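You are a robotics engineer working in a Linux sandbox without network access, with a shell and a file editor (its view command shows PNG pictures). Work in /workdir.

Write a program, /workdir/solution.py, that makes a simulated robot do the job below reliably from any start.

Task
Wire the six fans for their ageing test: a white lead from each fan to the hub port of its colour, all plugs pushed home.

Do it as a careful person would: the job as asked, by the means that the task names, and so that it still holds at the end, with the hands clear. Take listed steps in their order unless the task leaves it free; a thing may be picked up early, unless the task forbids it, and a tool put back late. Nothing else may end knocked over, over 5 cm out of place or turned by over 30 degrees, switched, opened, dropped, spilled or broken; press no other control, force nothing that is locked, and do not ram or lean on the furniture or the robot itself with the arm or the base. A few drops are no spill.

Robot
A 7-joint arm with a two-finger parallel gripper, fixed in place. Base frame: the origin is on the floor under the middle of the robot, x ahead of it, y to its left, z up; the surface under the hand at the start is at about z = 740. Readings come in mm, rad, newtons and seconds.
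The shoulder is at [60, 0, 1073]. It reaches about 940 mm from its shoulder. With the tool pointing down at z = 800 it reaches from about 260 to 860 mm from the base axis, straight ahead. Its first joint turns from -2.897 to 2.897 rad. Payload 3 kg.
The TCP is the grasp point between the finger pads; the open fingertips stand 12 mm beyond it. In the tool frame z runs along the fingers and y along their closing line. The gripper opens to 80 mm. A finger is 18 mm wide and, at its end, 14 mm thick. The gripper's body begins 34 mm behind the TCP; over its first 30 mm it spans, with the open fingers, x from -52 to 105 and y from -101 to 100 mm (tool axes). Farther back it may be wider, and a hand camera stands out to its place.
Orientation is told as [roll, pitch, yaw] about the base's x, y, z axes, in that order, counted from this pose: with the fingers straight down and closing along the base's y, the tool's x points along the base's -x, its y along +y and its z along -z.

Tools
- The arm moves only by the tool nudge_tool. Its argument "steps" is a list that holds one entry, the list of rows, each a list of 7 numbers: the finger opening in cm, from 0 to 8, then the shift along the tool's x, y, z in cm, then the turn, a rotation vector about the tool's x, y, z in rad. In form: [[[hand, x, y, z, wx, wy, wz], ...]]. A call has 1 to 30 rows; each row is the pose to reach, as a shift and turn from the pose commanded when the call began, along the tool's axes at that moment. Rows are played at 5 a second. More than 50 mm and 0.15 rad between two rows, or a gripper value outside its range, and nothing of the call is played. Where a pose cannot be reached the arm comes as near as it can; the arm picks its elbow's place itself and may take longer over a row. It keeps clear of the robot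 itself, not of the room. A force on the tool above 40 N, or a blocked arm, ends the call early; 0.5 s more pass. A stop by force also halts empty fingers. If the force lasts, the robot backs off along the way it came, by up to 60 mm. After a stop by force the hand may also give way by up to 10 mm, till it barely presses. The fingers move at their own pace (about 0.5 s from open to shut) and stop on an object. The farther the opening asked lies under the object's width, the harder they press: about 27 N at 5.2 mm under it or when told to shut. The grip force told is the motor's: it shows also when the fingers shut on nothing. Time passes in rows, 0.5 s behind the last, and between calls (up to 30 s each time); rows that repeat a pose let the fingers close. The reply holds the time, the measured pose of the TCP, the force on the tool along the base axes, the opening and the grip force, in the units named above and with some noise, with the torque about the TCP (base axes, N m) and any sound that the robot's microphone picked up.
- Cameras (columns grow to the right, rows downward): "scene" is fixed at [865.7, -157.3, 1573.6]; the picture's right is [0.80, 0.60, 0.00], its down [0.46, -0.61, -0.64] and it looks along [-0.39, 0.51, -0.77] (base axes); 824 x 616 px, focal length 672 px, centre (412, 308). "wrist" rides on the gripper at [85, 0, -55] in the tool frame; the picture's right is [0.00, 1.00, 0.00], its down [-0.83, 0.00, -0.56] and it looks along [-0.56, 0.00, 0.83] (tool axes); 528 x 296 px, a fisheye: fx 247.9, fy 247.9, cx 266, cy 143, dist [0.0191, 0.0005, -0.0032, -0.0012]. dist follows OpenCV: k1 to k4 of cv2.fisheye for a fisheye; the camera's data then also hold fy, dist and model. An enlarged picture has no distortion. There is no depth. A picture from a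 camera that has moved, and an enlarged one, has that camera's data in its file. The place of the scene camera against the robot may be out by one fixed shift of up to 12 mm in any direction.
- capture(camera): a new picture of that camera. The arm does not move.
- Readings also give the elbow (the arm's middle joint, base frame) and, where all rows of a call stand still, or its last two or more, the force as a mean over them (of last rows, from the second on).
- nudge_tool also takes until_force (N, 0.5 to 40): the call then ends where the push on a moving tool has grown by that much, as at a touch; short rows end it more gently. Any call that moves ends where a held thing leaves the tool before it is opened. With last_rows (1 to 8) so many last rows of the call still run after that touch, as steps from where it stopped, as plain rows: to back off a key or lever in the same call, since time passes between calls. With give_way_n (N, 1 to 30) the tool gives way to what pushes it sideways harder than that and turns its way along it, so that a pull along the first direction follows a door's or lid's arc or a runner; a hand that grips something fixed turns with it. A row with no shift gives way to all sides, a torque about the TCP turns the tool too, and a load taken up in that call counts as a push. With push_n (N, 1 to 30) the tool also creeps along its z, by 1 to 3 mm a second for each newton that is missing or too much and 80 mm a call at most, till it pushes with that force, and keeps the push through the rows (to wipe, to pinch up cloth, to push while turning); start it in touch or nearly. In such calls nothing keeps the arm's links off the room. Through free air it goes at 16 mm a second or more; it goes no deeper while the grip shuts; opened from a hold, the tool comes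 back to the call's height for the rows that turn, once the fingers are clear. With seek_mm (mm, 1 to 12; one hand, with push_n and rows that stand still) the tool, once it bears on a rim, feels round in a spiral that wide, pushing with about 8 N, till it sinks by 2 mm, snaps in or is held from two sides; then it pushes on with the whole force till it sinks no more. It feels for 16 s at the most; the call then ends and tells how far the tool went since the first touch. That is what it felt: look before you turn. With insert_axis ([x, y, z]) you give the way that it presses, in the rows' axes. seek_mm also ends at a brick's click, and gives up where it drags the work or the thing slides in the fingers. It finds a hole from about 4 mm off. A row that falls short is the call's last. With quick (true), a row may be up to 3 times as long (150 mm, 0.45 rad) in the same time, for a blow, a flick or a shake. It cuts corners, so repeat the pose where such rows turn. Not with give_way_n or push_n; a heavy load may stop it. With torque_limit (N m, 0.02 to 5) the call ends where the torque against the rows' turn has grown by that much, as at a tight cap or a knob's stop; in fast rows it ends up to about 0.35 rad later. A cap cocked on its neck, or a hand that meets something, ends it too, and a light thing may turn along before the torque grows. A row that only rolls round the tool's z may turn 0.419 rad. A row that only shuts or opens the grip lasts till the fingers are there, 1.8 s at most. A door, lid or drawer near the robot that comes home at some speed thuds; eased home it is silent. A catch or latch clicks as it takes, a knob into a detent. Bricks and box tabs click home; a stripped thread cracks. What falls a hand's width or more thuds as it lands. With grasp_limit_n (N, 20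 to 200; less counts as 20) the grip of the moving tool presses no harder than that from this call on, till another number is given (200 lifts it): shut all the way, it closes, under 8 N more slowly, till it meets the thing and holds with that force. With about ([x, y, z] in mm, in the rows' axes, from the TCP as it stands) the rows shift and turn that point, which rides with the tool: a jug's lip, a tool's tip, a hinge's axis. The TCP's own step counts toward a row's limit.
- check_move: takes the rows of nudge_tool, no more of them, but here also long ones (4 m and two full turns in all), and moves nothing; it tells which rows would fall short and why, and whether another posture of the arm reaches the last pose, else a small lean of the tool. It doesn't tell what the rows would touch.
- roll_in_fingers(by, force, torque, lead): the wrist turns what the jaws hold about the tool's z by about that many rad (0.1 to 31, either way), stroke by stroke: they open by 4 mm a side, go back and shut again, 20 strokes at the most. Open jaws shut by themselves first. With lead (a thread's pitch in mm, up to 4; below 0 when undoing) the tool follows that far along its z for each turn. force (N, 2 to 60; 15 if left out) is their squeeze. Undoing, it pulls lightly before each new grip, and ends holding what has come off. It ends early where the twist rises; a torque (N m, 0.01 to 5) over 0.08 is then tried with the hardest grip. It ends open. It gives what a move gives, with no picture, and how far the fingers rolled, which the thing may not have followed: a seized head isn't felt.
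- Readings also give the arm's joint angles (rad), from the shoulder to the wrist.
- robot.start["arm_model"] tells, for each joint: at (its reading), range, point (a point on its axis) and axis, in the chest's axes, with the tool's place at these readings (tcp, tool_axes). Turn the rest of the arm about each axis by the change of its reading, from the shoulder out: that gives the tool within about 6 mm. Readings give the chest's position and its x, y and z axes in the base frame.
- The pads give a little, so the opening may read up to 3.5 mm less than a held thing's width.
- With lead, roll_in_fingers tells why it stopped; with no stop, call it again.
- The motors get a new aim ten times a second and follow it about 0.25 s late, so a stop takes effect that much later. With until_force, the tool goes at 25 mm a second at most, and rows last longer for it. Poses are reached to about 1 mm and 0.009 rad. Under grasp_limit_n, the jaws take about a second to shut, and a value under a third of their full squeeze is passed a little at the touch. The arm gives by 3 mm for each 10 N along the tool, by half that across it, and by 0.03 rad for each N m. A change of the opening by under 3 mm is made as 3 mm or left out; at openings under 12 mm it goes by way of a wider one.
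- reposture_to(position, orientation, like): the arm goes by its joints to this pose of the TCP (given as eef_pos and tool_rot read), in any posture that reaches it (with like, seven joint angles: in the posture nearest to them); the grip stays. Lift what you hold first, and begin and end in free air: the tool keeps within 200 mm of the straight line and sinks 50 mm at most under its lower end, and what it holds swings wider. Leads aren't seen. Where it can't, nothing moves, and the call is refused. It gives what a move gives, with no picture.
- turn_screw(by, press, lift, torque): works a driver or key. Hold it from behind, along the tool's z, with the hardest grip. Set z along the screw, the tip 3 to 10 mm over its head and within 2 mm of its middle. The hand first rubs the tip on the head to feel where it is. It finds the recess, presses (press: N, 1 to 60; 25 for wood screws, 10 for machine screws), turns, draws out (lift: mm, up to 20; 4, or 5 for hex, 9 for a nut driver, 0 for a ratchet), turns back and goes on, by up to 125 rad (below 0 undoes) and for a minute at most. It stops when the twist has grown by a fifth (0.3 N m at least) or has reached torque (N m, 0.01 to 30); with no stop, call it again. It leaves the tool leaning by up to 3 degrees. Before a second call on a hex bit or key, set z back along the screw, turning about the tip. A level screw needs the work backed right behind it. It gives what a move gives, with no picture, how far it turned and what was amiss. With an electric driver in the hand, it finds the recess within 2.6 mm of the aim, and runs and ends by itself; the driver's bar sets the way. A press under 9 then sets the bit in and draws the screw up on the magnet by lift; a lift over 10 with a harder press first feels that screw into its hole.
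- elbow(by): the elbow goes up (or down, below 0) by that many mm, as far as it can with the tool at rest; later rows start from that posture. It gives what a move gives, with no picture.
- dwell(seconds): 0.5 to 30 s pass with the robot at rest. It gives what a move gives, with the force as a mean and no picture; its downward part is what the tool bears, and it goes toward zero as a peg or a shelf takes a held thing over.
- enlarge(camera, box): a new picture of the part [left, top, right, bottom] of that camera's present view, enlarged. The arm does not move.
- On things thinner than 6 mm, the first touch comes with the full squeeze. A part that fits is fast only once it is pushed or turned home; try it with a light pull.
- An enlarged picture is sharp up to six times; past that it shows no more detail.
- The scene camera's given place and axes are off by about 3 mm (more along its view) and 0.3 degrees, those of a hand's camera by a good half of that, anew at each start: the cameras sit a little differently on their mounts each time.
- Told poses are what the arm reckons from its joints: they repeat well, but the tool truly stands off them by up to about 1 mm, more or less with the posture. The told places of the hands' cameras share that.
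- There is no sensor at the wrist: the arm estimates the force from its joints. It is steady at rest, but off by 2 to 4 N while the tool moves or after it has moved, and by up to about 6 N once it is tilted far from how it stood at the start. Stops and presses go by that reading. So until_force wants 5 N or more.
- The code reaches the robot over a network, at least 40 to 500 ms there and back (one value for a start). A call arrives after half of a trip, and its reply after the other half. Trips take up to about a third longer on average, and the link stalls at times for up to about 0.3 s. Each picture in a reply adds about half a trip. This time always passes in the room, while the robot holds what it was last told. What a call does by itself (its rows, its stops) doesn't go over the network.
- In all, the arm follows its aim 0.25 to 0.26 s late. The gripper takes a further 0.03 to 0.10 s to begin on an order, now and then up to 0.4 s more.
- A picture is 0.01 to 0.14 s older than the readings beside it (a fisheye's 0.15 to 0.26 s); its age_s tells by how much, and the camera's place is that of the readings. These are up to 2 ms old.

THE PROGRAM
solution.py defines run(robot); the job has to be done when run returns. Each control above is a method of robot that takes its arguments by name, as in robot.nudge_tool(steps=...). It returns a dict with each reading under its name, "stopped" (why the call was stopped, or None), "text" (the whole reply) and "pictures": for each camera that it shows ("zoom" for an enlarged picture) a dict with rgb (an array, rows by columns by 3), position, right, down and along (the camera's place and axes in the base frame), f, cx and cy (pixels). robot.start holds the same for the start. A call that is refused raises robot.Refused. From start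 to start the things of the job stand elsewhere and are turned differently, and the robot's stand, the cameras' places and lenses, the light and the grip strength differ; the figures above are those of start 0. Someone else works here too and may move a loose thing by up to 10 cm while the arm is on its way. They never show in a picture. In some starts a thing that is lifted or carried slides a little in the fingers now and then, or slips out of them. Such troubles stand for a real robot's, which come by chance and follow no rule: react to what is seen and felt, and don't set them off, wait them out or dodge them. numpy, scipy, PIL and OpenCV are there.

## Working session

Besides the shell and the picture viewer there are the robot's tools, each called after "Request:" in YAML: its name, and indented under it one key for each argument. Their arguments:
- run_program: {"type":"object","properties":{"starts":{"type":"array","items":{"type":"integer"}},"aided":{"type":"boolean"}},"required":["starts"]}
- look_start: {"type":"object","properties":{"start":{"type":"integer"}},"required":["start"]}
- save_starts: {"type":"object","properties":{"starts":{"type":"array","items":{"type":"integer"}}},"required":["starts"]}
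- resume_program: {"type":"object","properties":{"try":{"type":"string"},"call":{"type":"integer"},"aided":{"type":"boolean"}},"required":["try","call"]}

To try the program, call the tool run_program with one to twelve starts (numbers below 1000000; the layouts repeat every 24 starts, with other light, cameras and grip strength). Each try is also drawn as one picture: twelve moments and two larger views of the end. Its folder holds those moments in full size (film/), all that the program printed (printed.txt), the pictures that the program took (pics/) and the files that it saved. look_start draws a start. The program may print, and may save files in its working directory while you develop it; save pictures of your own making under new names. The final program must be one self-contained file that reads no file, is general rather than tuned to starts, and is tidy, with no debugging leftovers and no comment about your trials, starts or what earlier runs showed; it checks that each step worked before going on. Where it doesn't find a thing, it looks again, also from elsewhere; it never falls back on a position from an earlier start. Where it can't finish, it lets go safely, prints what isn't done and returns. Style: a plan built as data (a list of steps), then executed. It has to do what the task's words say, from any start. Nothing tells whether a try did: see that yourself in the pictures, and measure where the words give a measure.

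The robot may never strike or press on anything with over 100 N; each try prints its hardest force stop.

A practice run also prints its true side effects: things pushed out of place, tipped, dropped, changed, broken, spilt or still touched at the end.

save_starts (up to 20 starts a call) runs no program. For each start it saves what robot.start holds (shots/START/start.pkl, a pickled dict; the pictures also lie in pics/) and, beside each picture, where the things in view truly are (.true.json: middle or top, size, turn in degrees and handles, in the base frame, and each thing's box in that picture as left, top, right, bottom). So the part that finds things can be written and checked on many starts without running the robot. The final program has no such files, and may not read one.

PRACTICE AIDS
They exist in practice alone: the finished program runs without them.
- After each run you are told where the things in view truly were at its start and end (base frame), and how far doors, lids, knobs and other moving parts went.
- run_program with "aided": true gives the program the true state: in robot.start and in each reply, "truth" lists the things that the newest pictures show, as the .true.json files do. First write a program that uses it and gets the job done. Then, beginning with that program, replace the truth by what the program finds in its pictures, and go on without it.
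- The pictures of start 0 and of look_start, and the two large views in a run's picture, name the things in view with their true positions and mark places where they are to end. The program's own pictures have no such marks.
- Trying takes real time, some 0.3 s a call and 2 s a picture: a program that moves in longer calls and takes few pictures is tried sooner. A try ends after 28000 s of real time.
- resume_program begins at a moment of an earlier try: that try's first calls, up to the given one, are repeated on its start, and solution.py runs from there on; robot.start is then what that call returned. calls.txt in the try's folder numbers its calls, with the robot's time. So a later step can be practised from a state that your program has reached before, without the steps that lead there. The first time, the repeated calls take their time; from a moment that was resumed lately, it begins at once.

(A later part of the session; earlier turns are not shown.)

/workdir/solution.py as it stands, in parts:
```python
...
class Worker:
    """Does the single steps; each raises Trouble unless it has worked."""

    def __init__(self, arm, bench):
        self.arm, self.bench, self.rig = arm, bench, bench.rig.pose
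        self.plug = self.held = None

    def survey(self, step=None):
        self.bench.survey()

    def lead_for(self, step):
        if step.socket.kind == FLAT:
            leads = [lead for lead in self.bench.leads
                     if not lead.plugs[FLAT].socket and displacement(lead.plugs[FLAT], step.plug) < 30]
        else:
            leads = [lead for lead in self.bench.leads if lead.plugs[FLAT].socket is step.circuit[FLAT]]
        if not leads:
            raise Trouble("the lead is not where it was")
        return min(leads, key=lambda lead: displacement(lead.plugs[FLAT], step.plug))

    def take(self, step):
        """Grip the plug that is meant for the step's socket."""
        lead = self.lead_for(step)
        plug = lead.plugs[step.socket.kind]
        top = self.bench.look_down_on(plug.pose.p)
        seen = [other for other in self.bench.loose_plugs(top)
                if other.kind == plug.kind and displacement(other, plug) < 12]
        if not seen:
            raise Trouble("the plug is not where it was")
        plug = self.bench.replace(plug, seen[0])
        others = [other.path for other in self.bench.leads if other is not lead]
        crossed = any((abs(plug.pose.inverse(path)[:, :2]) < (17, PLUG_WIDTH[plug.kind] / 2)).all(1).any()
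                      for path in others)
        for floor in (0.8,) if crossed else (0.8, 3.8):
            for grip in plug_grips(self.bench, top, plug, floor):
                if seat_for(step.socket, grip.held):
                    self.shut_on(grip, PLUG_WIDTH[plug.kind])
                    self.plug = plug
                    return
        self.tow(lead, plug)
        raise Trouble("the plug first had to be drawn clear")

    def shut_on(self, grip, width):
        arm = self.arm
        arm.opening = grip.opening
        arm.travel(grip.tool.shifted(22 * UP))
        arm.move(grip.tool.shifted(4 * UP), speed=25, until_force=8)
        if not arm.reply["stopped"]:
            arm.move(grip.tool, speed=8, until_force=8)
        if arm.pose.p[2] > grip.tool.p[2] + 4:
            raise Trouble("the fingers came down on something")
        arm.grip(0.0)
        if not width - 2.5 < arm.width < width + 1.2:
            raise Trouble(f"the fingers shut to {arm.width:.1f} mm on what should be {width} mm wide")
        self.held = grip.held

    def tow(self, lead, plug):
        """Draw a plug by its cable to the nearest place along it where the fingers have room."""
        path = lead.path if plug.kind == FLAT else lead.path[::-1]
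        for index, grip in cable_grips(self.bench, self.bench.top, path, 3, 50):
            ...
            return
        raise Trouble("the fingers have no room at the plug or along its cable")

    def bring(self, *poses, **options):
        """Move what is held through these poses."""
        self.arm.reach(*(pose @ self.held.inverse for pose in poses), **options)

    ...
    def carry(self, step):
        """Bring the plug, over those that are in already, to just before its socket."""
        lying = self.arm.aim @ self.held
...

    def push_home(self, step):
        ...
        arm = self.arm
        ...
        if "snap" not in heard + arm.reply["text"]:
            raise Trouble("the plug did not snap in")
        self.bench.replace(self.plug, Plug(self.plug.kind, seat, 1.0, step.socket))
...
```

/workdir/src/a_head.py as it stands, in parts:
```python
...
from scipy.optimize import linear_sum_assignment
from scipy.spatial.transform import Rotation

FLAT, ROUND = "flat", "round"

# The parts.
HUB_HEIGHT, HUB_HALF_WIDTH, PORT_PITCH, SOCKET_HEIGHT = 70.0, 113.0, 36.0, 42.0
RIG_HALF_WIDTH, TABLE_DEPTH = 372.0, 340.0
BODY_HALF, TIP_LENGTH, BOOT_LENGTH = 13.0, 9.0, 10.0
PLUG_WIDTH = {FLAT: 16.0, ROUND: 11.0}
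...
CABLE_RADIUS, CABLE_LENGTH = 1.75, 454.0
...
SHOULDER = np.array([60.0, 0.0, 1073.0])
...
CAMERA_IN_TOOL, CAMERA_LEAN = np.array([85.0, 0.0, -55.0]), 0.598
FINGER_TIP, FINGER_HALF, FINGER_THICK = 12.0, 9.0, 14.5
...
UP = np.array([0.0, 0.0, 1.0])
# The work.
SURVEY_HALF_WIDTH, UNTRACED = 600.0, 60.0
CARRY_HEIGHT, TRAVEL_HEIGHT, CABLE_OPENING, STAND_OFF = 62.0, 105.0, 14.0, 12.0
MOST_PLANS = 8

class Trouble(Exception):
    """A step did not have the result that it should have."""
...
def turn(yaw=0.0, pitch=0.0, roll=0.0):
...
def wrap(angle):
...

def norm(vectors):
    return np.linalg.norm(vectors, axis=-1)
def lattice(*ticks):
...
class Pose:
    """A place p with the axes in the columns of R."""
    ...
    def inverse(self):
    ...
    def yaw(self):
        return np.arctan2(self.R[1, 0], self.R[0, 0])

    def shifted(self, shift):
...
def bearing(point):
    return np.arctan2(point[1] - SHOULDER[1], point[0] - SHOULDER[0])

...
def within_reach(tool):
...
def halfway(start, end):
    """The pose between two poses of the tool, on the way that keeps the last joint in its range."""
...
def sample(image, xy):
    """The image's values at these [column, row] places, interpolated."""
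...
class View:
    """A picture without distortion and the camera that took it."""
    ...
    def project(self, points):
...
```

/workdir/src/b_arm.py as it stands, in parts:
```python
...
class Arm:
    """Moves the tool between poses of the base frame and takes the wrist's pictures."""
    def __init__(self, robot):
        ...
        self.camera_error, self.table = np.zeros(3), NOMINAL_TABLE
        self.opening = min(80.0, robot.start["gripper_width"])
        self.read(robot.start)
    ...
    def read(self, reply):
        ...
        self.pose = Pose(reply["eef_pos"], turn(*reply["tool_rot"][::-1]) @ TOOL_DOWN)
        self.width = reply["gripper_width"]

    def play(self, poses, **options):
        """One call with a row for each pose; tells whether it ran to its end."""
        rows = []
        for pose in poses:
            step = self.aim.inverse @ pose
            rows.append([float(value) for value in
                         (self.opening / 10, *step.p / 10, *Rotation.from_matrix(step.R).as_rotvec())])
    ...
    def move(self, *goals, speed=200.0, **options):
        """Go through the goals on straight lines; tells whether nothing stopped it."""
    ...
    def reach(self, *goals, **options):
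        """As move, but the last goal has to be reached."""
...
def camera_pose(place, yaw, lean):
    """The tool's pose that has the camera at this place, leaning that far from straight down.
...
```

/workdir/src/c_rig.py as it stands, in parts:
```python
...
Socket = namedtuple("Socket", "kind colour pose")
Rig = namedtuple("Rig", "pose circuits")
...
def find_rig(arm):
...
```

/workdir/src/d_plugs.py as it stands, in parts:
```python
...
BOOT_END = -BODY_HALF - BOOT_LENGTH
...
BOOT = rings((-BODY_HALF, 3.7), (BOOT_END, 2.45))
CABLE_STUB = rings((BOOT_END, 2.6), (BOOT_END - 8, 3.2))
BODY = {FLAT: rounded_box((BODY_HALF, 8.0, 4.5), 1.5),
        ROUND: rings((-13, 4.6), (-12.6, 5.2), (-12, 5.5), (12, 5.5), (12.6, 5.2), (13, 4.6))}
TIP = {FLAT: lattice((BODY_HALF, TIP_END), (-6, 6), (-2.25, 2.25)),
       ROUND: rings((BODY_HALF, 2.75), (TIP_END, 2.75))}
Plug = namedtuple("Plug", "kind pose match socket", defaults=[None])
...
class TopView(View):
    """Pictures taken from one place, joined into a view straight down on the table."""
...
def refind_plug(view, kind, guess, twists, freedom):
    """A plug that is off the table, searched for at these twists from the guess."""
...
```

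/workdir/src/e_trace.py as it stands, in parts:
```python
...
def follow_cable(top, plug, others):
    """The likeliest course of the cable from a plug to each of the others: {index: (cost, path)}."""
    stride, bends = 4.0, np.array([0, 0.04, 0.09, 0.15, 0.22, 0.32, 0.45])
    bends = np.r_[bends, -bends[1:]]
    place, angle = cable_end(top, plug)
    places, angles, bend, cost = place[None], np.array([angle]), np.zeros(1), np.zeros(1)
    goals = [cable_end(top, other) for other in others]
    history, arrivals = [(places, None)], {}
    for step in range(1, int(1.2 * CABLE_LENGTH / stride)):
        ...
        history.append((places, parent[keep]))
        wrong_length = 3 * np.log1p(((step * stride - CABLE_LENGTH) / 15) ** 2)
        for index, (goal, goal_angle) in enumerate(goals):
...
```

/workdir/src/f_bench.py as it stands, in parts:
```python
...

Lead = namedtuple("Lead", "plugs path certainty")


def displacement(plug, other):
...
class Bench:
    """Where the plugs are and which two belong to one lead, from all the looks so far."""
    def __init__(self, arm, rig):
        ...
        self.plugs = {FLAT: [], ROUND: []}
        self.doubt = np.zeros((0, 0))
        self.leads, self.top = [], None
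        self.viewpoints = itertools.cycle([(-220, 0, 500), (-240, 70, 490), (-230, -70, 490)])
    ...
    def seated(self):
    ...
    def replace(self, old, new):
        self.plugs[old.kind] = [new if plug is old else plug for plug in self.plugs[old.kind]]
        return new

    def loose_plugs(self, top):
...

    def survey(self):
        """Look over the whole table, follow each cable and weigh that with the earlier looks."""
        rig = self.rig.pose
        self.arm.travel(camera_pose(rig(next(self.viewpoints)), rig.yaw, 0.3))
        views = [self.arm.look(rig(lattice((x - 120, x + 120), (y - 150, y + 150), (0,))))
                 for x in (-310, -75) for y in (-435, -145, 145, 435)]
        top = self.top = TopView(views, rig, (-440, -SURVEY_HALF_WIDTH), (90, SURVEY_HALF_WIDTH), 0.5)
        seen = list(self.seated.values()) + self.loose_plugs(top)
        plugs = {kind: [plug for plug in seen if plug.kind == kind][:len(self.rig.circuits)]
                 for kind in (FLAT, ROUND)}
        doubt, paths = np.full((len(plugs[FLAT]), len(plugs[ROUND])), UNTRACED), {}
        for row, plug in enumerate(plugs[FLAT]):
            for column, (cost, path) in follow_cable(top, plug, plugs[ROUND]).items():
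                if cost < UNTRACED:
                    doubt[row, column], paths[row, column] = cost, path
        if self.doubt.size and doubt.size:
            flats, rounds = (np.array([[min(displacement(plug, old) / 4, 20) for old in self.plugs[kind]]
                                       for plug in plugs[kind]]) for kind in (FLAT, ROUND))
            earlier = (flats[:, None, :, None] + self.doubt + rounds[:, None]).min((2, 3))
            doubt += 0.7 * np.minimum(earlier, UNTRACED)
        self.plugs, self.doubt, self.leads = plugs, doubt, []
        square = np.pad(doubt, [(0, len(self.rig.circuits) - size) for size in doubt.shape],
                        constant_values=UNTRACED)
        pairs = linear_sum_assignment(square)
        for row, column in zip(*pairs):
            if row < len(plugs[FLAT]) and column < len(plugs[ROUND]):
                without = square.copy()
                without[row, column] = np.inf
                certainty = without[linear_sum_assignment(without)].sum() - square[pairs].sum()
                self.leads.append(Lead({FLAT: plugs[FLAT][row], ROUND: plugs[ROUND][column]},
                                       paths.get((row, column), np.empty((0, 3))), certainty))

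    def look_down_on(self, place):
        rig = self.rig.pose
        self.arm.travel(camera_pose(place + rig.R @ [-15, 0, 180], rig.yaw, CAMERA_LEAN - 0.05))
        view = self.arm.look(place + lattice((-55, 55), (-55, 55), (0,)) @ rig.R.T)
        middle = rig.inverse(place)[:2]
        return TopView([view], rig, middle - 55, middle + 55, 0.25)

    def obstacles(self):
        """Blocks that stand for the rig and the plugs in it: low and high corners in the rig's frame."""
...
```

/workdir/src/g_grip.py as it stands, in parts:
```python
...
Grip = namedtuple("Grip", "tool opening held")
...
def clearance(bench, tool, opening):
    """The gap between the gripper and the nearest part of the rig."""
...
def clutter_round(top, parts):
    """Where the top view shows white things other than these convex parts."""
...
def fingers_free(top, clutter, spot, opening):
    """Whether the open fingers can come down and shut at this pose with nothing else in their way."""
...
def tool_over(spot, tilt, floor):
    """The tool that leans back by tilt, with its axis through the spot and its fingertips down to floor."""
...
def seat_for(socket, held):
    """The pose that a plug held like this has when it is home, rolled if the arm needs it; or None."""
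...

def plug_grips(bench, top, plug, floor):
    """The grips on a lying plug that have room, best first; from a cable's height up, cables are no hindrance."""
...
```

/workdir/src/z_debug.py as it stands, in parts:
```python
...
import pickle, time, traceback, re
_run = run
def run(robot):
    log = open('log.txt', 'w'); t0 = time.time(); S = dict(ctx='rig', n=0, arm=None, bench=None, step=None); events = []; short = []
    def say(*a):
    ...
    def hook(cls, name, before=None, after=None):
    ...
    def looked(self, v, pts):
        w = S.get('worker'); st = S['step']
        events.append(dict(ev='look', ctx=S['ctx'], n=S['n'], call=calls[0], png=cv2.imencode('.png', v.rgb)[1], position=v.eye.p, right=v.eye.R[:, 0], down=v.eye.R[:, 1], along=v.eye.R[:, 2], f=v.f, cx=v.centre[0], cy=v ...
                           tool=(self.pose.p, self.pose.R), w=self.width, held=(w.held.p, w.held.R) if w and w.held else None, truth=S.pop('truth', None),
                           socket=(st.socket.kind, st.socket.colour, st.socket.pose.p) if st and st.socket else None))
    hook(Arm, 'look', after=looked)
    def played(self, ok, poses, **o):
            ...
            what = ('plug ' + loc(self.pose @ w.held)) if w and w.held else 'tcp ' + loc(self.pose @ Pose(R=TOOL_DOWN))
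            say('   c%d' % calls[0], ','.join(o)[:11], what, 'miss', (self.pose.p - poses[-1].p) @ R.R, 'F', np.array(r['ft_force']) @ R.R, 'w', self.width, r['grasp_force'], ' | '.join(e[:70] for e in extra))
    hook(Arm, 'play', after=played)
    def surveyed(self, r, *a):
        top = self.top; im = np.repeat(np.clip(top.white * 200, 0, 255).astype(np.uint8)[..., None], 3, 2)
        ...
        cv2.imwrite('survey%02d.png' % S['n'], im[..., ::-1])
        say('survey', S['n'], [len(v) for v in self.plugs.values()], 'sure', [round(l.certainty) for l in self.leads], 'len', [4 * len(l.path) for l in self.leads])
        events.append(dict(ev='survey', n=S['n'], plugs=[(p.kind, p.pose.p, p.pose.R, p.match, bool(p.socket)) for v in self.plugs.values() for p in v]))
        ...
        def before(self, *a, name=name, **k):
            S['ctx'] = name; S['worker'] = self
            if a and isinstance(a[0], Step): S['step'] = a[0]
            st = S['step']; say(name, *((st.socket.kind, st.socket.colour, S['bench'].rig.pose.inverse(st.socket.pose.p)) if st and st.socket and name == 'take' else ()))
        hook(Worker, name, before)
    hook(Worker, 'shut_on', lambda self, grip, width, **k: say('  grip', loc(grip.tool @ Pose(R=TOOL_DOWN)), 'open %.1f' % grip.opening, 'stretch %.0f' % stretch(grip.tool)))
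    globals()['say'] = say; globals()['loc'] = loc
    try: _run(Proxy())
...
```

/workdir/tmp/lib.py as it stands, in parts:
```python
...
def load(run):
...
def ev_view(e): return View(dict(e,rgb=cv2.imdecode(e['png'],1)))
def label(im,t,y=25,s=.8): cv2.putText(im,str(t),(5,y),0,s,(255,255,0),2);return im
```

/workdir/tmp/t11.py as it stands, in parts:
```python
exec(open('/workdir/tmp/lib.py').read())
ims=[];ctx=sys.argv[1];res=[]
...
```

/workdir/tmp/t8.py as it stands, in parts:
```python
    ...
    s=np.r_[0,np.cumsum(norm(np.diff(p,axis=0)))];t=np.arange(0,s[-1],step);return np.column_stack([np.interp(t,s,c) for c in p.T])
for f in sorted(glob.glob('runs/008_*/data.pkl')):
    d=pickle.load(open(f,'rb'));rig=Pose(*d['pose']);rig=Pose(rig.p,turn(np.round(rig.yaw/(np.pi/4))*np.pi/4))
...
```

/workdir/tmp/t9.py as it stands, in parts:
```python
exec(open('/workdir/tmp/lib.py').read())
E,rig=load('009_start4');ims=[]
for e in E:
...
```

View /workdir/tmp/a.png

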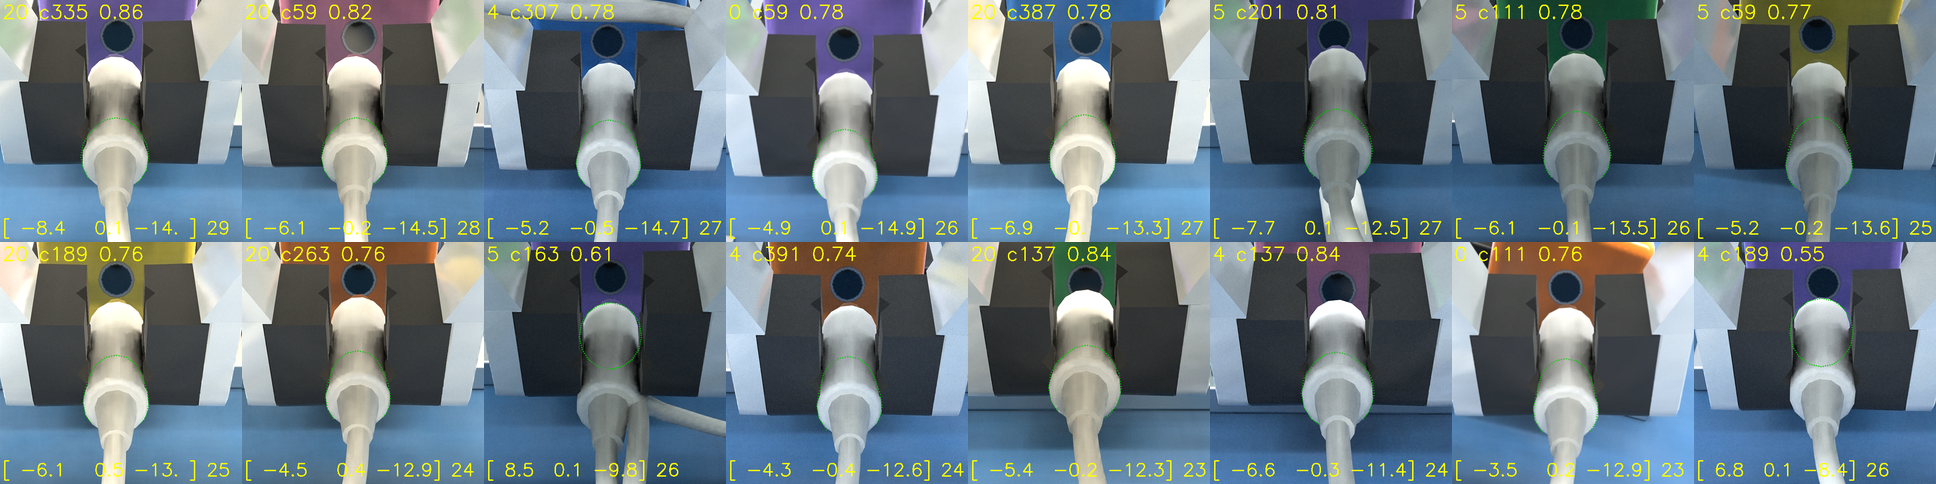

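```bash
cd /workdir && python - <<'EOF'
s=open('src/e_trace.py').read()
s=s.replace('''    """The likeliest course of the cable from a plug to each of the others: {index: (cost, path)}."""''',
'''    """The likeliest course of the cable from a plug to each of the others: {index: (cost, path)}.

    Under the index None is its course as far as it can be seen, whatever it ends in.
    """''')
s=s.replace('''    history, arrivals = [(places, None)], {}''','''    history, arrivals = [(places, None)], {None: (0.0, 0, 0)}''')
s=s.replace('''        wrong_length =''','''        if step * stride <= CABLE_LENGTH:
            arrivals[None] = min(arrivals[None], (cost.min() - 0.6 * step, step, cost.argmin()))
        wrong_length =''')
s+='''
def resampled(path, count):
    run = np.r_[0, np.cumsum(norm(np.diff(path, axis=0)))]
    return np.column_stack([np.interp(np.linspace(0, run[-1], count), run, values) for values in path.T])


def times_beneath(top, path, other):
    """How often a cable passes beneath another: its middle line is shaded there, the other's is not."""
    lines = [top.project(resampled(line, 900)) for line in (path, other)]
    gaps = cdist(*lines) * top.scale
    count = 0.0
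    for spans in ndimage.find_objects(ndimage.label(gaps < 5)[0]):
        if gaps[spans].min() < 2.5:
            shades = [sample(top.white, line[span]) + 0.01 for line, span in zip(lines, spans)]
            own, others = (shade.min() / np.percentile(shade, 75) for shade in shades)
            count += np.clip(0.5 + (others - own) / 0.16, 0, 1)
    return count

'''
open('src/e_trace.py','w').write(s)
s=open('src/a_head.py').read()
s=s.replace('from scipy.spatial.transform','from scipy.spatial.distance import cdist\nfrom scipy.spatial.transform')
s=s.replace('''FLAT, ROUND = "flat", "round"
''','''FLAT, ROUND = "flat", "round"
OTHER_END = {FLAT: ROUND, ROUND: FLAT}
''').replace('MOST_PLANS = 8','MOST_PLANS = 14')
open('src/a_head.py','w').write(s)
s=open('src/b_arm.py').read()
s=s.replace('''        self.opening = min(''','''        self.sounds = []
        self.opening = min(''')
s=s.replace('''        self.width = reply["gripper_width"]
''','''        self.width = reply["gripper_width"]
        self.sounds += [line for line in reply["text"].splitlines() if line.startswith("heard")]

    def heard(self, sound):
        """Whether this sound has been heard since it was last asked for."""
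        before, self.sounds = self.sounds, [line.replace(sound, "") for line in self.sounds]
        return before != self.sounds
''')
open('src/b_arm.py','w').write(s)

s=open('src/f_bench.py').read()
i=s.index('    def survey');j=s.index('    def look_down_on')
s=s[:i]+'''    def survey(self):
        """Look over the whole table, find the plugs and follow their cables."""
        rig = self.rig.pose
        self.arm.travel(camera_pose(rig(next(self.viewpoints)), rig.yaw, 0.3))
        views = [self.arm.look(rig(lattice((x - 120, x + 120), (y - 150, y + 150), (0,))))
                 for x in (-310, -75) for y in (-435, -145, 145, 435)]
        self.top = TopView(views, rig, (-440, -SURVEY_HALF_WIDTH), (90, SURVEY_HALF_WIDTH), 0.5)
        seen = list(self.seated.values()) + self.loose_plugs(self.top)
        count = len(self.rig.circuits)
        plugs = {kind: [plug for plug in seen if plug.kind == kind][:count] for kind in (FLAT, ROUND)}
        doubt, paths = np.full((count, count), UNTRACED), {}
        for row, plug in enumerate(plugs[FLAT]):
            for column, (cost, path) in follow_cable(self.top, plug, plugs[ROUND]).items():
                if column is not None and cost < UNTRACED:
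                    doubt[row, column], paths[row, column] = cost, path
        self.plugs, self.doubt = plugs, doubt + 0.7 * self.earlier_doubt(plugs)
        self.leads = list(self.paired(paths))

    def earlier_doubt(self, plugs):
        """What spoke against each pair of these plugs before, if they have moved as little as can be."""
        flats, rounds = moved = np.full((2, *self.doubt.shape), 20.0)
        for costs, kind in zip(moved, (FLAT, ROUND)):
            for (row, plug), (column, old) in itertools.product(enumerate(plugs[kind]), enumerate(self.plugs[kind])):
                costs[row, column] = min(displacement(plug, old) / 4, costs[row, column])
        return np.minimum((flats[:, None, :, None] + self.doubt + rounds[:, None]).min((2, 3)), UNTRACED)

    def paired(self, paths):
        """The leads; a plug that is hidden is put where its cable is last seen."""
        best = self.doubt[linear_sum_assignment(self.doubt)].sum()
        for pair in zip(*linear_sum_assignment(self.doubt)):
            plugs = {kind: self.plugs[kind][index] for kind, index in zip((FLAT, ROUND), pair)
                     if index < len(self.plugs[kind])}
            if pair in paths:
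                courses = {FLAT: paths[pair], ROUND: paths[pair][::-1]}
            else:
                courses = {kind: follow_cable(self.top, plug, [])[None][1] for kind, plug in plugs.items()}
            if len(plugs) == 1:
                (kind, path), = courses.items()
                if len(path) > 20:
                    end = Pose(path[-1], turn(direction(path[-1] - path[-4]))) @ Pose([-BOOT_END, 0, 0])
                    plugs[OTHER_END[kind]], courses[OTHER_END[kind]] = Plug(OTHER_END[kind], end, 0.0), path[::-1]
            if len(plugs) == 2:
                without = self.doubt.copy()
                without[pair] = np.inf
                yield Lead(plugs, courses, without[linear_sum_assignment(without)].sum() - best)

    def check_seat(self, socket):
        """See from where the hand is whether the socket's plug is home, only stuck in, or gone."""
        plug, seat = self.seated[socket], socket.pose @ Pose([-BODY_HALF, 0, 0])
        view = self.arm.look(seat(lattice((-32, 18), (-20, 20), (-6, 6))))
        seen = refind_plug(view, socket.kind, seat, lattice(range(-9, 4), range(-2, 3), *[(0,)] * 4),
                           (3, 1, 0.3, 0.02, 0.03, 0.03))
        if seen.match > 0.6 and seat.inverse(seen.pose.p)[0] > -2.0:
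            self.home.add(socket)
        else:
            self.home.discard(socket)
            self.replace(plug, seen._replace(socket=socket if seen.match > 0.6 else None))
        return socket in self.home

    def inspect(self):
        """Look at every plug that has been put in; tells whether all are still home."""
        rig, sound = self.rig.pose, True
        for socket in sorted(self.seated, key=lambda socket: rig.inverse(socket.pose.p)[1]):
            self.arm.travel(camera_pose(socket.pose([-85, 0, 125]), rig.yaw, CAMERA_LEAN))
            sound &= self.check_seat(socket)
        return sound

'''+s[j:]
s=s.replace('''        self.doubt = np.zeros((0, 0))
        self.leads, self.top = [], None''','''        self.doubt = np.zeros((len(rig.circuits),) * 2)
        self.leads, self.home, self.top = [], set(), None''')
s=s.replace('''Lead = namedtuple("Lead", "plugs path certainty")
''','''class Lead:
    """Two plugs, the cable's course as seen from each of them, and how sure it is that they belong together."""

    def __init__(self, plugs, courses, certainty):
        self.plugs, self.courses, self.certainty = plugs, courses, certainty
        flat, round_ = (plugs[kind].pose(lattice((8, -3, -14), (0,), (0,))) for kind in (FLAT, ROUND))
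        traced = np.array_equal(courses[FLAT], courses[ROUND][::-1])
        self.path = np.vstack([flat, courses[FLAT], courses[ROUND][:0 if traced else None][::-1], round_[::-1]])
        self.loose = not any(plug.socket for plug in plugs.values())
''')
open('src/f_bench.py','w').write(s)
s=open('src/a_head.py').read()
s=s.replace('''def norm(''','''def direction(vector):
    return np.arctan2(vector[1], vector[0])


def norm(''',1).replace('return np.arctan2(point[1] - SHOULDER[1], point[0] - SHOULDER[0])','return direction(point - SHOULDER)').replace('return np.arctan2(self.R[1, 0], self.R[0, 0])','return direction(self.R[:, 0])')
open('src/a_head.py','w').write(s)

s=open('src/g_grip.py').read()
s=s[:s.index('def plug_grips')]+'''def plug_grips(bench, top, plug):
    """The grips on a lying plug that have room, best first."""
    parts = BODY[plug.kind], TIP[plug.kind], BOOT, CABLE_STUB
    clutter = clutter_round(top, [plug.pose(part) for part in parts])
    options = lattice((0.1, 0.2, 0.3, 0.38), (0, 0.17, -0.17, 0.34, -0.34), (0, 3, -3, -6), (6, 3), (0, 3, -3))
    costs = abs(options - [0, 0, 0, 6, 0]) @ [10, 14, 0.4, 0.3, 0.5]
    for tilt, skew, along, play, aside in options[np.argsort(costs)]:
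        opening = PLUG_WIDTH[plug.kind] + 2 * (play + FINGER_HALF * abs(skew))
        spot = Pose(plug.pose([along - 3, 0, 0]), turn(plug.pose.yaw + skew)) @ Pose([0, aside, 0])
        if play - abs(aside) >= 3 and fingers_free(top, clutter, spot, opening):
            tool = tool_over(spot, tilt, bench.rig.pose.p[2] + 0.5)
            if within_reach(tool) and clearance(bench, tool, opening) > 3:
                yield Grip(tool, opening, tool.inverse @ spot @ Pose([3 - along, 0, 0]))


def cable_grips(bench, top, course, indices):
    """Grips with room on a cable at these points of its course, each with the point's index."""
    tube = lattice(*[(-CABLE_RADIUS, CABLE_RADIUS)] * 2, (0,))
    for index in indices:
        nearby = course[max(index - 6, 0):index + 7]
        own = [np.vstack([start + tube, end + tube]) for start, end in zip(nearby, nearby[1:])]
        spot = Pose(course[index], turn(direction(course[index - 2] - course[index + 2])))
        if (bench.rig.pose.inverse(spot.p)[0] > 10 - TABLE_DEPTH
                and fingers_free(top, clutter_round(top, own), spot, CABLE_OPENING + 2)):
            for facing, tilt in itertools.product((0, np.pi), (0.0, 0.15, 0.3)):
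                tool = tool_over(spot @ Pose(R=turn(facing)), tilt, bench.rig.pose.p[2] - 0.7)
                if within_reach(tool) and clearance(bench, tool, CABLE_OPENING) > 4:
                    yield index, Grip(tool, CABLE_OPENING, tool.inverse @ spot)
                    break


def awkwardness(bench, lead, kind, pose):
    """How badly a lead's plug would lie at this pose for being taken up again."""
    tool = tool_over(pose, 0.2, bench.rig.pose.p[2])
    x, y, _ = bench.rig.pose.inverse(pose.p)
    if not (50 - TABLE_DEPTH < x < -70 and abs(y) < 470 and within_reach(tool) and clearance(bench, tool, 30) > 8):
        return np.inf
    strands = np.vstack([other.path for other in bench.leads if other is not lead]
                        + [lead.courses[kind][60:], lead.plugs[OTHER_END[kind]].pose.p])
    room = norm((strands - pose.p)[:, :2]).min()
    return (12 * max(1 - room / 50, 0) + max(-x - 200, 0) / 40 + max(x + 130, 0) / 40
            + abs(wrap(pose.yaw - bench.rig.pose.yaw)) ** 2)


def tows(bench, lead, kind):
    """Ways to draw a plug clear by its cable: cost, the index of the grip, where that and the plug end up."""
    course, plug = lead.courses[kind], lead.plugs[kind]
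    for index, grip in cable_grips(bench, bench.top, course, range(4, min(len(course) - 3, 80), 3)):
        spot, behind = grip.tool @ grip.held, norm(course[index] - plug.pose.p)
        for swerve, length in lattice(np.linspace(-1.5, 1.5, 9), range(25, 200, 25)):
            end = spot(turn(swerve) @ [-length, 0, 0])
            end = Pose(end, turn(direction((plug.pose.p + spot.p) / 2 - end)))
            towed = end @ Pose([behind, 0, 0])
            cost = awkwardness(bench, lead, kind, towed) + length / 80 + index / 25 + 0.5 * swerve ** 2
            tool = end @ grip.held.inverse
            if cost < np.inf and within_reach(tool) and clearance(bench, tool, CABLE_OPENING) > 8:
                yield cost, index, end, towed

'''
open('src/g_grip.py','w').write(s)
EOF
cat > src/h_steps.py <<'EOF'

# ---------------------------------------------------------------- the steps

Step = namedtuple("Step", "action circuit kind plug", defaults=[None] * 3)


class Worker:
    """Does the single steps; each raises Trouble unless it has worked."""

    def __init__(self, arm, bench):
        self.arm, self.bench, self.rig = arm, bench, bench.rig.pose
        self.lead = self.plug = self.held = None

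    def survey(self, step=None):
        """Look over the table, and at the sockets too if a plug was heard to come out."""
        sound = not self.arm.heard("pop") or self.bench.inspect()
        self.bench.survey()
        if step and not sound:
            raise Trouble("a plug has come out again")

    def review(self, step):
        """Make sure that the leads that are still to do lie as they did."""
        before = [plug for lead in self.bench.leads if lead.loose for plug in lead.plugs.values()]
        self.survey(step)
        if any(all(displacement(plug, now) > 15 for now in self.bench.plugs[plug.kind]) for plug in before):
            raise Trouble("other leads have shifted")

    def inspect(self, step):
        if not self.bench.inspect():
            raise Trouble("a plug is not home")

    def lead_for(self, step):
        """The lead that is in the circuit's other socket, or else the one that the plan has chosen."""
        other = OTHER_END[step.kind]
        for look in range(4):
            if look:
                self.survey(step)
            leads = [lead for lead in self.bench.leads if lead.plugs[other].socket is step.circuit[other]]
            if not leads or leads[0].certainty > SURE:
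                break
        if step.circuit[other] not in self.bench.seated:
            leads = [lead for lead in self.bench.leads if displacement(lead.plugs[step.kind], step.plug) < 20]
        if not leads:
            raise Trouble("the lead is not where it was")
        return leads[0]

    def take(self, step):
        """Grip the plug that is meant for the step's socket; one that lies badly is drawn clear instead."""
        bench, lead = self.bench, self.lead_for(step)
        self.lead, plug = lead, lead.plugs[step.kind]
        if plug.socket:
            return self.draw_out(plug)
        top = bench.look_down_on(plug.pose.p)
        seen = [other for other in bench.loose_plugs(top)
                if other.kind == plug.kind and displacement(other, plug) < (12 if plug.match else 30)]
        if plug.match > 0.8 and not seen:
            raise Trouble("the plug is not where it was")
        if seen and seen[0].pose.R[2, 2] > 0.7:
            for grip in plug_grips(bench, top, seen[0]):
                if seat_for(step.circuit[step.kind], grip.held):
                    self.shut_on(grip, PLUG_WIDTH[plug.kind])
                    self.plug = bench.replace(plug, seen[0])
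                    return
        self.tow(lead, step.kind)
        raise Trouble("the plug first had to be drawn clear")

    def shut_on(self, grip, width):
        arm = self.arm
        arm.opening = grip.opening
        arm.travel(grip.tool.shifted(22 * UP))
        if arm.move(grip.tool.shifted(4 * UP), speed=25, until_force=8):
            arm.move(grip.tool, speed=8, until_force=8)
        if arm.pose.p[2] > grip.tool.p[2] + 4:
            raise Trouble("the fingers came down on something")
        arm.grip(0.0)
        if not width - 2.7 < arm.width < width + 1.2:
            raise Trouble(f"the fingers shut to {arm.width:.1f} mm on what should be {width} mm wide")
        self.held = grip.held

    def draw_out(self, plug):
        """Take a plug out of the socket that it sticks in."""
        spot = Pose(plug.pose([-3, 0, 0]), self.rig.R)
        held = tool_over(spot, 0.3, spot.p[2] - 6).inverse @ spot @ Pose([3, 0, 0])
        stuck = Pose(plug.pose.p, (seat_for(plug.socket, held) or spot).R)
        self.shut_on(Grip(stuck @ held.inverse, PLUG_WIDTH[plug.kind] + 7, held), PLUG_WIDTH[plug.kind])
        self.bring(stuck @ Pose([-TIP_LENGTH - STAND_OFF, 0, 0]), speed=15)
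        self.bench.home.discard(plug.socket)
        self.plug = self.bench.replace(plug, plug._replace(socket=None))

    def tow(self, lead, kind):
        """Draw a plug by its cable to a place where the fingers have room for it."""
        options = sorted(tows(self.bench, lead, kind), key=lambda option: option[0])
        course, tried = lead.courses[kind], set()
        for _, index, end, towed in options:
            if index in tried or len(tried) > 3:
                continue
            tried.add(index)
            top = self.bench.look_down_on(course[index])
            if sample(top.white, top.project(course[index - 3:index + 4])).mean() < 0.4:
                continue
            for _, grip in cable_grips(self.bench, top, course, [index]):
                self.shut_on(grip, 2 * CABLE_RADIUS)
                self.bring(*(pose.shifted(rise * UP) for pose, rise in ((grip.tool @ grip.held, 8), (end, 12), (end, 3))),
                           speed=60)
                self.bench.replace(lead.plugs[kind], lead.plugs[kind]._replace(pose=towed))
                return
        raise Trouble("the fingers have no room at the plug or along its cable")

    def bring(self, *poses, **options):
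        """Move what is held through these poses."""
        self.arm.reach(*(pose @ self.held.inverse for pose in poses), **options)

    def at_height(self, pose, height):
        return pose.shifted((self.rig.p[2] + height - pose.p[2]) * UP)

    def carry(self, step):
        """Bring the plug, over those that are in already, to just before its socket."""
        now = self.arm.aim @ self.held
        drawn_back = now.shifted(-max(self.rig.inverse(now.p)[0] + 65, 0) * self.rig.R[:, 0])
        before = seat_for(step.circuit[step.kind], self.held) @ Pose([-TIP_LENGTH - STAND_OFF, 0, 0])
        start, end = (self.at_height(pose, CARRY_HEIGHT) for pose in (drawn_back, before @ Pose([-25, 0, 0])))
        middle = halfway(start @ self.held.inverse, end @ self.held.inverse) @ self.held
        self.bring(now.shifted(12 * UP), drawn_back.shifted(18 * UP), start, middle, end, before, speed=120)

    def push_home(self, step):
        """Push the plug into its socket till it snaps in; if it balks, feel for the hole."""
        arm, socket = self.arm, step.circuit[step.kind]
        arm.heard("snap")
        for seek in (0, 3):
            arm.look((arm.aim @ self.held)(lattice((-30, 40), (-18, 18), (-9, 9))))
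            seat = seat_for(socket, self.held)
            if arm.move(seat @ Pose([-TIP_LENGTH - 1, 0, 0]) @ self.held.inverse, speed=20, until_force=8):
                arm.move(seat @ Pose([5, 0, 0]) @ self.held.inverse, speed=6, until_force=8 if seek else 25)
            if seek:
                arm.play([arm.aim] * 10, push_n=25, seek_mm=seek, insert_axis=(seat.R[:, 0] @ arm.aim.R).tolist())
            if arm.heard("snap"):
                arm.play([arm.pose])
                self.bench.replace(self.plug, Plug(socket.kind, seat, 1.0, socket))
                self.plug = None
                return
            self.bring(seat @ Pose([-TIP_LENGTH - STAND_OFF, 0, 0]), speed=30)
        raise Trouble("the plug did not snap in")

    def lay_down(self):
        """Put the held plug on a free part of the table."""
        now = self.arm.aim @ self.held
        y = self.rig.inverse(now.p)[1]
        spot = min((self.rig @ Pose(place) for place in lattice(range(-240, -80, 20), y + np.arange(-120, 121, 20), (7,))),
                   key=lambda pose: awkwardness(self.bench, self.lead, self.plug.kind, pose) + norm(pose.p - now.p) / 100)
        poses = self.at_height(now @ Pose([-20, 0, 0]), CARRY_HEIGHT), self.at_height(spot, CARRY_HEIGHT)
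        if self.arm.move(*(pose @ self.held.inverse for pose in poses), speed=80):
            self.arm.move(spot @ self.held.inverse, speed=25, until_force=8)

    def let_go(self, step=None):
        """Lay down a plug that is still held, open the fingers and lift them off."""
        arm = self.arm
        if self.plug:
            if arm.width > 1:
                self.lay_down()
            self.bench.replace(self.plug, self.plug._replace(pose=arm.pose @ self.held))
        self.plug = self.held = None
        if arm.opening == 0:
            arm.grip(max(arm.width + 8, CABLE_OPENING))
            arm.move(arm.aim.shifted(45 * UP), speed=100)

    def check_seat(self, step):
        if not self.bench.check_seat(step.circuit[step.kind]):
            raise Trouble("the plug is not home")

EOF
cat > src/i_plan.py <<'EOF'

# ---------------------------------------------------------------- the plan

def hanging_cable(rig, first, second):
    """About where the cable will lie between two plugs that are at these places and face the rig."""
    back, share = -rig.R[:, 0], np.linspace(0, 1, 60)[:, None]
    blend = np.array([1, 5, 10, 10, 5, 1]) * share ** np.arange(6) * (1 - share) ** np.arange(5, -1, -1)
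    across = first + np.outer([0, 0, 0.4, 0.6, 1, 1], second - first)
    for depth in range(0, 400, 10):
        cable = blend @ (across + np.outer([25, 75, depth, depth, 75, 25], back))
        if norm(np.diff(cable, axis=0)).sum() > CABLE_LENGTH - 20:
            break
    return cable


def hindrance(cable, *plugs):
    """How much a cable that runs like this is in the way of taking these plugs."""
    return sum(np.clip(1.6 - norm((cable - plug.pose.p)[:, :2]).min() / 28, 0, 1) for plug in plugs)


def effort(bench, lead, circuit, first):
    """What it takes to wire this lead into this circuit, beginning with this kind of plug."""
    rig, second = bench.rig.pose, OTHER_END[first]
    (plug, other_plug), (socket, other_socket) = ([part[kind].pose.p for kind in (first, second)]
                                                  for part in (lead.plugs, circuit))
    sides = np.array([plug - other_plug, socket - other_plug, socket - other_socket]) @ rig.R[:, 1] > 0
    travel = (norm(socket - plug) ** 2 + norm(other_socket - other_plug) ** 2) / 100 ** 2
    dragging = max(norm(socket - other_plug) - 380, 0) / 20
    in_own_way = hindrance(hanging_cable(rig, socket, other_plug)[:25], lead.plugs[second])
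    return travel + dragging + 5 * np.diff(sides).sum() + 8 * in_own_way


def share_out(bench, leads, circuits):
    """(lead, circuit, first plug) in the order in which the leads hook and cover each other least."""
    courses = [hanging_cable(bench.rig.pose, circuit[FLAT].pose.p, circuit[ROUND].pose.p) for circuit in circuits]
    efforts = [[min((effort(bench, lead, circuit, first), first) for first in (FLAT, ROUND))
                for circuit in circuits] for lead in leads]
    pinned = [any(cdist(lead.path, other.path).min() < 5 for other in bench.leads if not other.loose)
              for lead in leads]
    covers = [[8 * hindrance(course, *lead.plugs.values()) + 3 * (cdist(course[:, :2], lead.path[:, :2]).min() < 10)
               for lead in leads] for course in courses]
    waits = [[0 if other is lead else 10 * hindrance(other.path, *lead.plugs.values())
              + 30 * times_beneath(bench.top, lead.path, other.path) for other in leads] for lead in leads]

    @functools.lru_cache(maxsize=None)
    def best(loose, unwired):
        choices = []
        for lead, circuit in itertools.product(loose, unwired):
            cost, order = best(loose - {lead}, unwired - {circuit})
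            cost += efforts[lead][circuit][0] * (1 + pinned[lead])
            cost += sum(covers[circuit][other] + waits[lead][other] for other in loose - {lead})
            choices.append((cost, [(lead, circuit)] + order))
        return min(choices, default=(0.0, []))

    _, order = best(frozenset(range(len(leads))), frozenset(range(len(circuits))))
    return [(leads[lead], circuits[circuit], efforts[lead][circuit][1]) for lead, circuit in order]


def plugging(lead, circuit, kind):
    actions = Worker.take, Worker.carry, Worker.push_home, Worker.let_go, Worker.check_seat
    return [Step(action, circuit, kind, lead.plugs[kind]) for action in actions]


def make_plan(bench):
    """The steps that are still to do: undo what is crossed over, finish what is begun, wire the rest."""
    circuit_of = {socket: circuit for circuit in bench.rig.circuits for socket in circuit.values()}
    jobs, plan = [], []
    for lead in bench.leads:
        sockets = [plug.socket for plug in lead.plugs.values() if plug.socket]
        if sockets and circuit_of[sockets[0]] is circuit_of[sockets[-1]]:
            circuit, other = circuit_of[sockets[0]], OTHER_END[sockets[0].kind]
            if circuit[other] in sockets or circuit[other] not in bench.seated:
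                jobs.append((lead, circuit, sockets[0].kind))
                continue
        if sockets and lead.certainty > 2 * SURE and lead.plugs[ROUND].socket:
            return [Step(Worker.unplug, plug=lead.plugs[ROUND]), Step(Worker.let_go)]
    unwired = [circuit for circuit in bench.rig.circuits if not set(circuit.values()) & set(bench.seated)]
    for lead, circuit, first in jobs + share_out(bench, [lead for lead in bench.leads if lead.loose], unwired):
        for kind, look in ((first, Worker.survey), (OTHER_END[first], Worker.review)):
            if circuit[kind] not in bench.home:
                plan += plugging(lead, circuit, kind) + [Step(look)]
    return plan + [Step(Worker.inspect), Step(Worker.survey)]


def run(robot):
    arm = Arm(robot)
    rig = find_rig(arm)
    arm.table = rig.pose.p[2]
    bench = Bench(arm, rig)
    worker = Worker(arm, bench)
    for _ in range(MOST_PLANS):
        try:
            worker.survey()
            for step in make_plan(bench):
                step.action(worker, step)
            if len(bench.home) == 2 * len(rig.circuits):
                break
        except Trouble as trouble:
            print(f"Planning anew: {trouble}.")
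            worker.let_go()
    print(len(bench.home), "plugs are home")
EOF
python - <<'EOF'
s=open('/workdir/src/h_steps.py').read()
s=s.replace('''    def tow(self''','''    def unplug(self, step):
        self.lead = next(lead for lead in self.bench.leads if lead.plugs[ROUND] is step.plug)
        self.draw_out(step.plug)

    def tow(self''')
open('/workdir/src/h_steps.py','w').write(s)
s=open('/workdir/src/f_bench.py').read()
s=s.replace('''        self.plugs[old.kind] = [new if plug is old else plug for plug in self.plugs[old.kind]]
        return new''','''        """Note the new state of a plug, which may have been hidden so far."""
        plugs = self.plugs[old.kind]
        index = next((index for index, plug in enumerate(plugs) if plug is old), len(plugs))
        plugs[index:index + 1] = [new]
        return new''')
open('/workdir/src/f_bench.py','w').write(s)
s=open('/workdir/src/z_debug.py').read()
s=s.replace("socket=(st.socket.kind, st.socket.colour, st.socket.pose.p) if st and st.socket else None","socket=(so.kind, so.colour, so.pose.p) if so else None").replace("st = S['step']\n","so = S.get('socket')\n")
s=s.replace('''            if a and isinstance(a[0], Step): S['step'] = a[0]
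            st = S['step']; say(name, *((st.socket.kind, st.socket.colour, S['bench'].rig.pose.inverse(st.socket.pose.p)) if st and st.socket and name == 'take' else ()))''','''            if a and isinstance(a[0], Step) and a[0].circuit: S['socket'] = a[0].circuit[a[0].kind]
            if time.time() - t0 > REAL_LIMIT: raise TimeoutError
            so = S.get('socket'); say(name, *((so.kind, so.colour) if name == 'take' else ()))''')
s=s.replace("_run = run\n","_run = run\nREAL_LIMIT = 1500\n")
s=s.replace("    globals()['say']","""    def preseat(self, so): S['socket'] = so; S['ctx'] = 'check_seat'
    hook(Bench, 'check_seat', preseat, lambda self, r, so: r or say('NOT HOME', so.kind, so.colour, so in self.seated))
    _plan = make_plan
    def plan2(bench):
        plan = _plan(bench)
        say('PLAN', [(s.circuit[FLAT].colour[:3], s.kind[0], round(bench.rig.pose.inverse(s.plug.pose.p)[1])) for s in plan if s.action is Worker.take]); return plan
    globals()['make_plan'] = plan2
    globals()['say']""")
s=s.replace("[4 * len(l.path) for","[4 * len(l.courses[FLAT]) for")
s=s.replace("' | '.join(e[:70] for e in extra))","' | '.join(e.replace('the force on the tool changed by as much as was asked', 'TOUCH').split('; the comm')[0][:90] for e in extra))")
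open('/workdir/src/z_debug.py','w').write(s)
EOF
cat >> tmp/lib.py <<'EOF'
class FakeArm:
    def __init__(s,views): s.v=list(views)
    def travel(s,*a): pass
    def look(s,*a): return s.v.pop(0)
def fake_bench(circ,rig,views):
    R=Rig(rig,[{k:Socket(k,c[k][0],Pose(c[k][1],rig.R)) for k in c} for c in circ]);return Bench(FakeArm(views),R)
def replay(run,n):
    E,rig=load(run);b=fake_bench([e for e in E if e['ev']=='rig'][0]['circ'],rig,[ev_view(e) for e in E if e.get('ctx')=='survey' and e['n']==n])
    S=[s for c in b.rig.circuits for s in c.values()]
    for k,p,R,m,so in [e for e in E if e['ev']=='survey' and e['n']==n][0]['plugs']:
        if so: s=min(S,key=lambda s:norm(s.pose.p-p));b.plugs[k].append(Plug(k,Pose(p,R),m,s));b.home.add(s)
    b.survey();return b
EOF
cat > tmp/t12.py <<'EOF'
exec(open('/workdir/tmp/lib.py').read())
def show(n,b):
    t=time.time();plan=make_plan(b);t1=time.time();o=sorted(tows(b,b.leads[0],FLAT),key=lambda o:o[0])
    print(n,' '.join(f"{s.circuit[FLAT].colour[:3]}{s.kind[0].upper()}{round(b.rig.pose.inverse(s.plug.pose.p)[1])}" for s in plan if s.action is Worker.take),round(t1-t,1),round(time.time()-t1,1),len(o))
for f in sorted(glob.glob('runs/008_*/data.pkl')):
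    d=pickle.load(open(f,'rb'));rig=Pose(*d['pose']);b=fake_bench(d['circ'],rig,[View(p) for p in d['survey']]);b.survey();show(f[14:16],b)
show(4,replay('009_start4',1));show(20,replay('009_start20',10))
EOF
python tmp/t12.py
```

```text
0/ oraF-235 oraR-312 yelR10 yelF93 pinF245 pinR164 greR-25 greF65 purF365 purR281 bluF-56 bluR-138 0.4 1.3 871
10 yelF-175 yelR-258 greF250 greR172 pinF129 pinR48 purF402 purR318 bluF-25 bluR-104 oraF-181 oraR-264 0.4 1.9 1230
14 pinF90 pinR11 bluF-41 bluR-125 greF145 greR68 purF409 purR324 oraF-319 oraR-393 yelF-216 yelR-295 0.3 1.3 744
20 pinF111 pinR33 bluF-6 bluR-86 greF244 greR164 yelF-158 yelR-241 purF361 purR281 oraF-296 oraR-377 0.3 1.1 659
22 yelF-158 yelR-235 bluR24 bluF98 oraF-312 oraR-379 pinF230 pinR148 purF298 purR218 greR-21 greF63 0.3 1.5 1519
23 yelF-132 yelR-212 pinF96 pinR12 oraF-202 oraR-286 bluF29 bluR-45 greF260 greR180 purF351 purR275 0.2 1.1 421
3/ yelF-171 yelR-255 bluR-14 bluF64 pinF128 pinR46 greF283 greR209 purF418 purR338 oraF-318 oraR-387 0.3 1.6 1145
5/ pinF116 pinR30 bluF-87 bluR-168 oraF-214 oraR-294 yelR-104 yelF-19 greF284 greR201 purR72 purF163 0.3 1.0 389
6/ yelF-68 yelR-152 oraF-313 oraR-397 bluR90 bluF174 pinF268 pinR184 purF265 purR182 greR-14 greF68 0.3 0.6 155
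7/ pinF1 pinR-83 yelF-158 yelR-241 bluF4 bluR-70 greF281 greR210 oraF-295 oraR-380 purF381 purR305 0.3 1.4 1151
8/ pinF98 pinR15 yelF-119 yelR-199 oraF-300 oraR-373 bluF52 bluR-31 greF172 greR92 purF372 purR294 0.4 1.4 1180
9/ yelF-129 yelR-202 bluF2 bluR-80 greF143 greR54 oraF-358 oraR-425 redF293 redR210 purF403 purR323 0.2 1.5 1178
4 pinR46 pinF125 yelR-140 yelF-57 bluR-17 bluF67 purF311 purR226 oraF-267 oraR-351 greF266 greR183 0.2 1.0 720
20 oraR-296 bluR45 bluF95 purF364 purR284 0.0 1.1 148
```

```bash
cd /workdir && sed -i 's/^SURVEY_HALF_WIDTH, UNTRACED = 600.0, 60.0/SURVEY_HALF_WIDTH, UNTRACED, SURE = 600.0, 60.0, 10.0/' src/a_head.py && cat src/[a-z]_*.py > solution.py && python -c "import solution"
```

```text
(no output)
```

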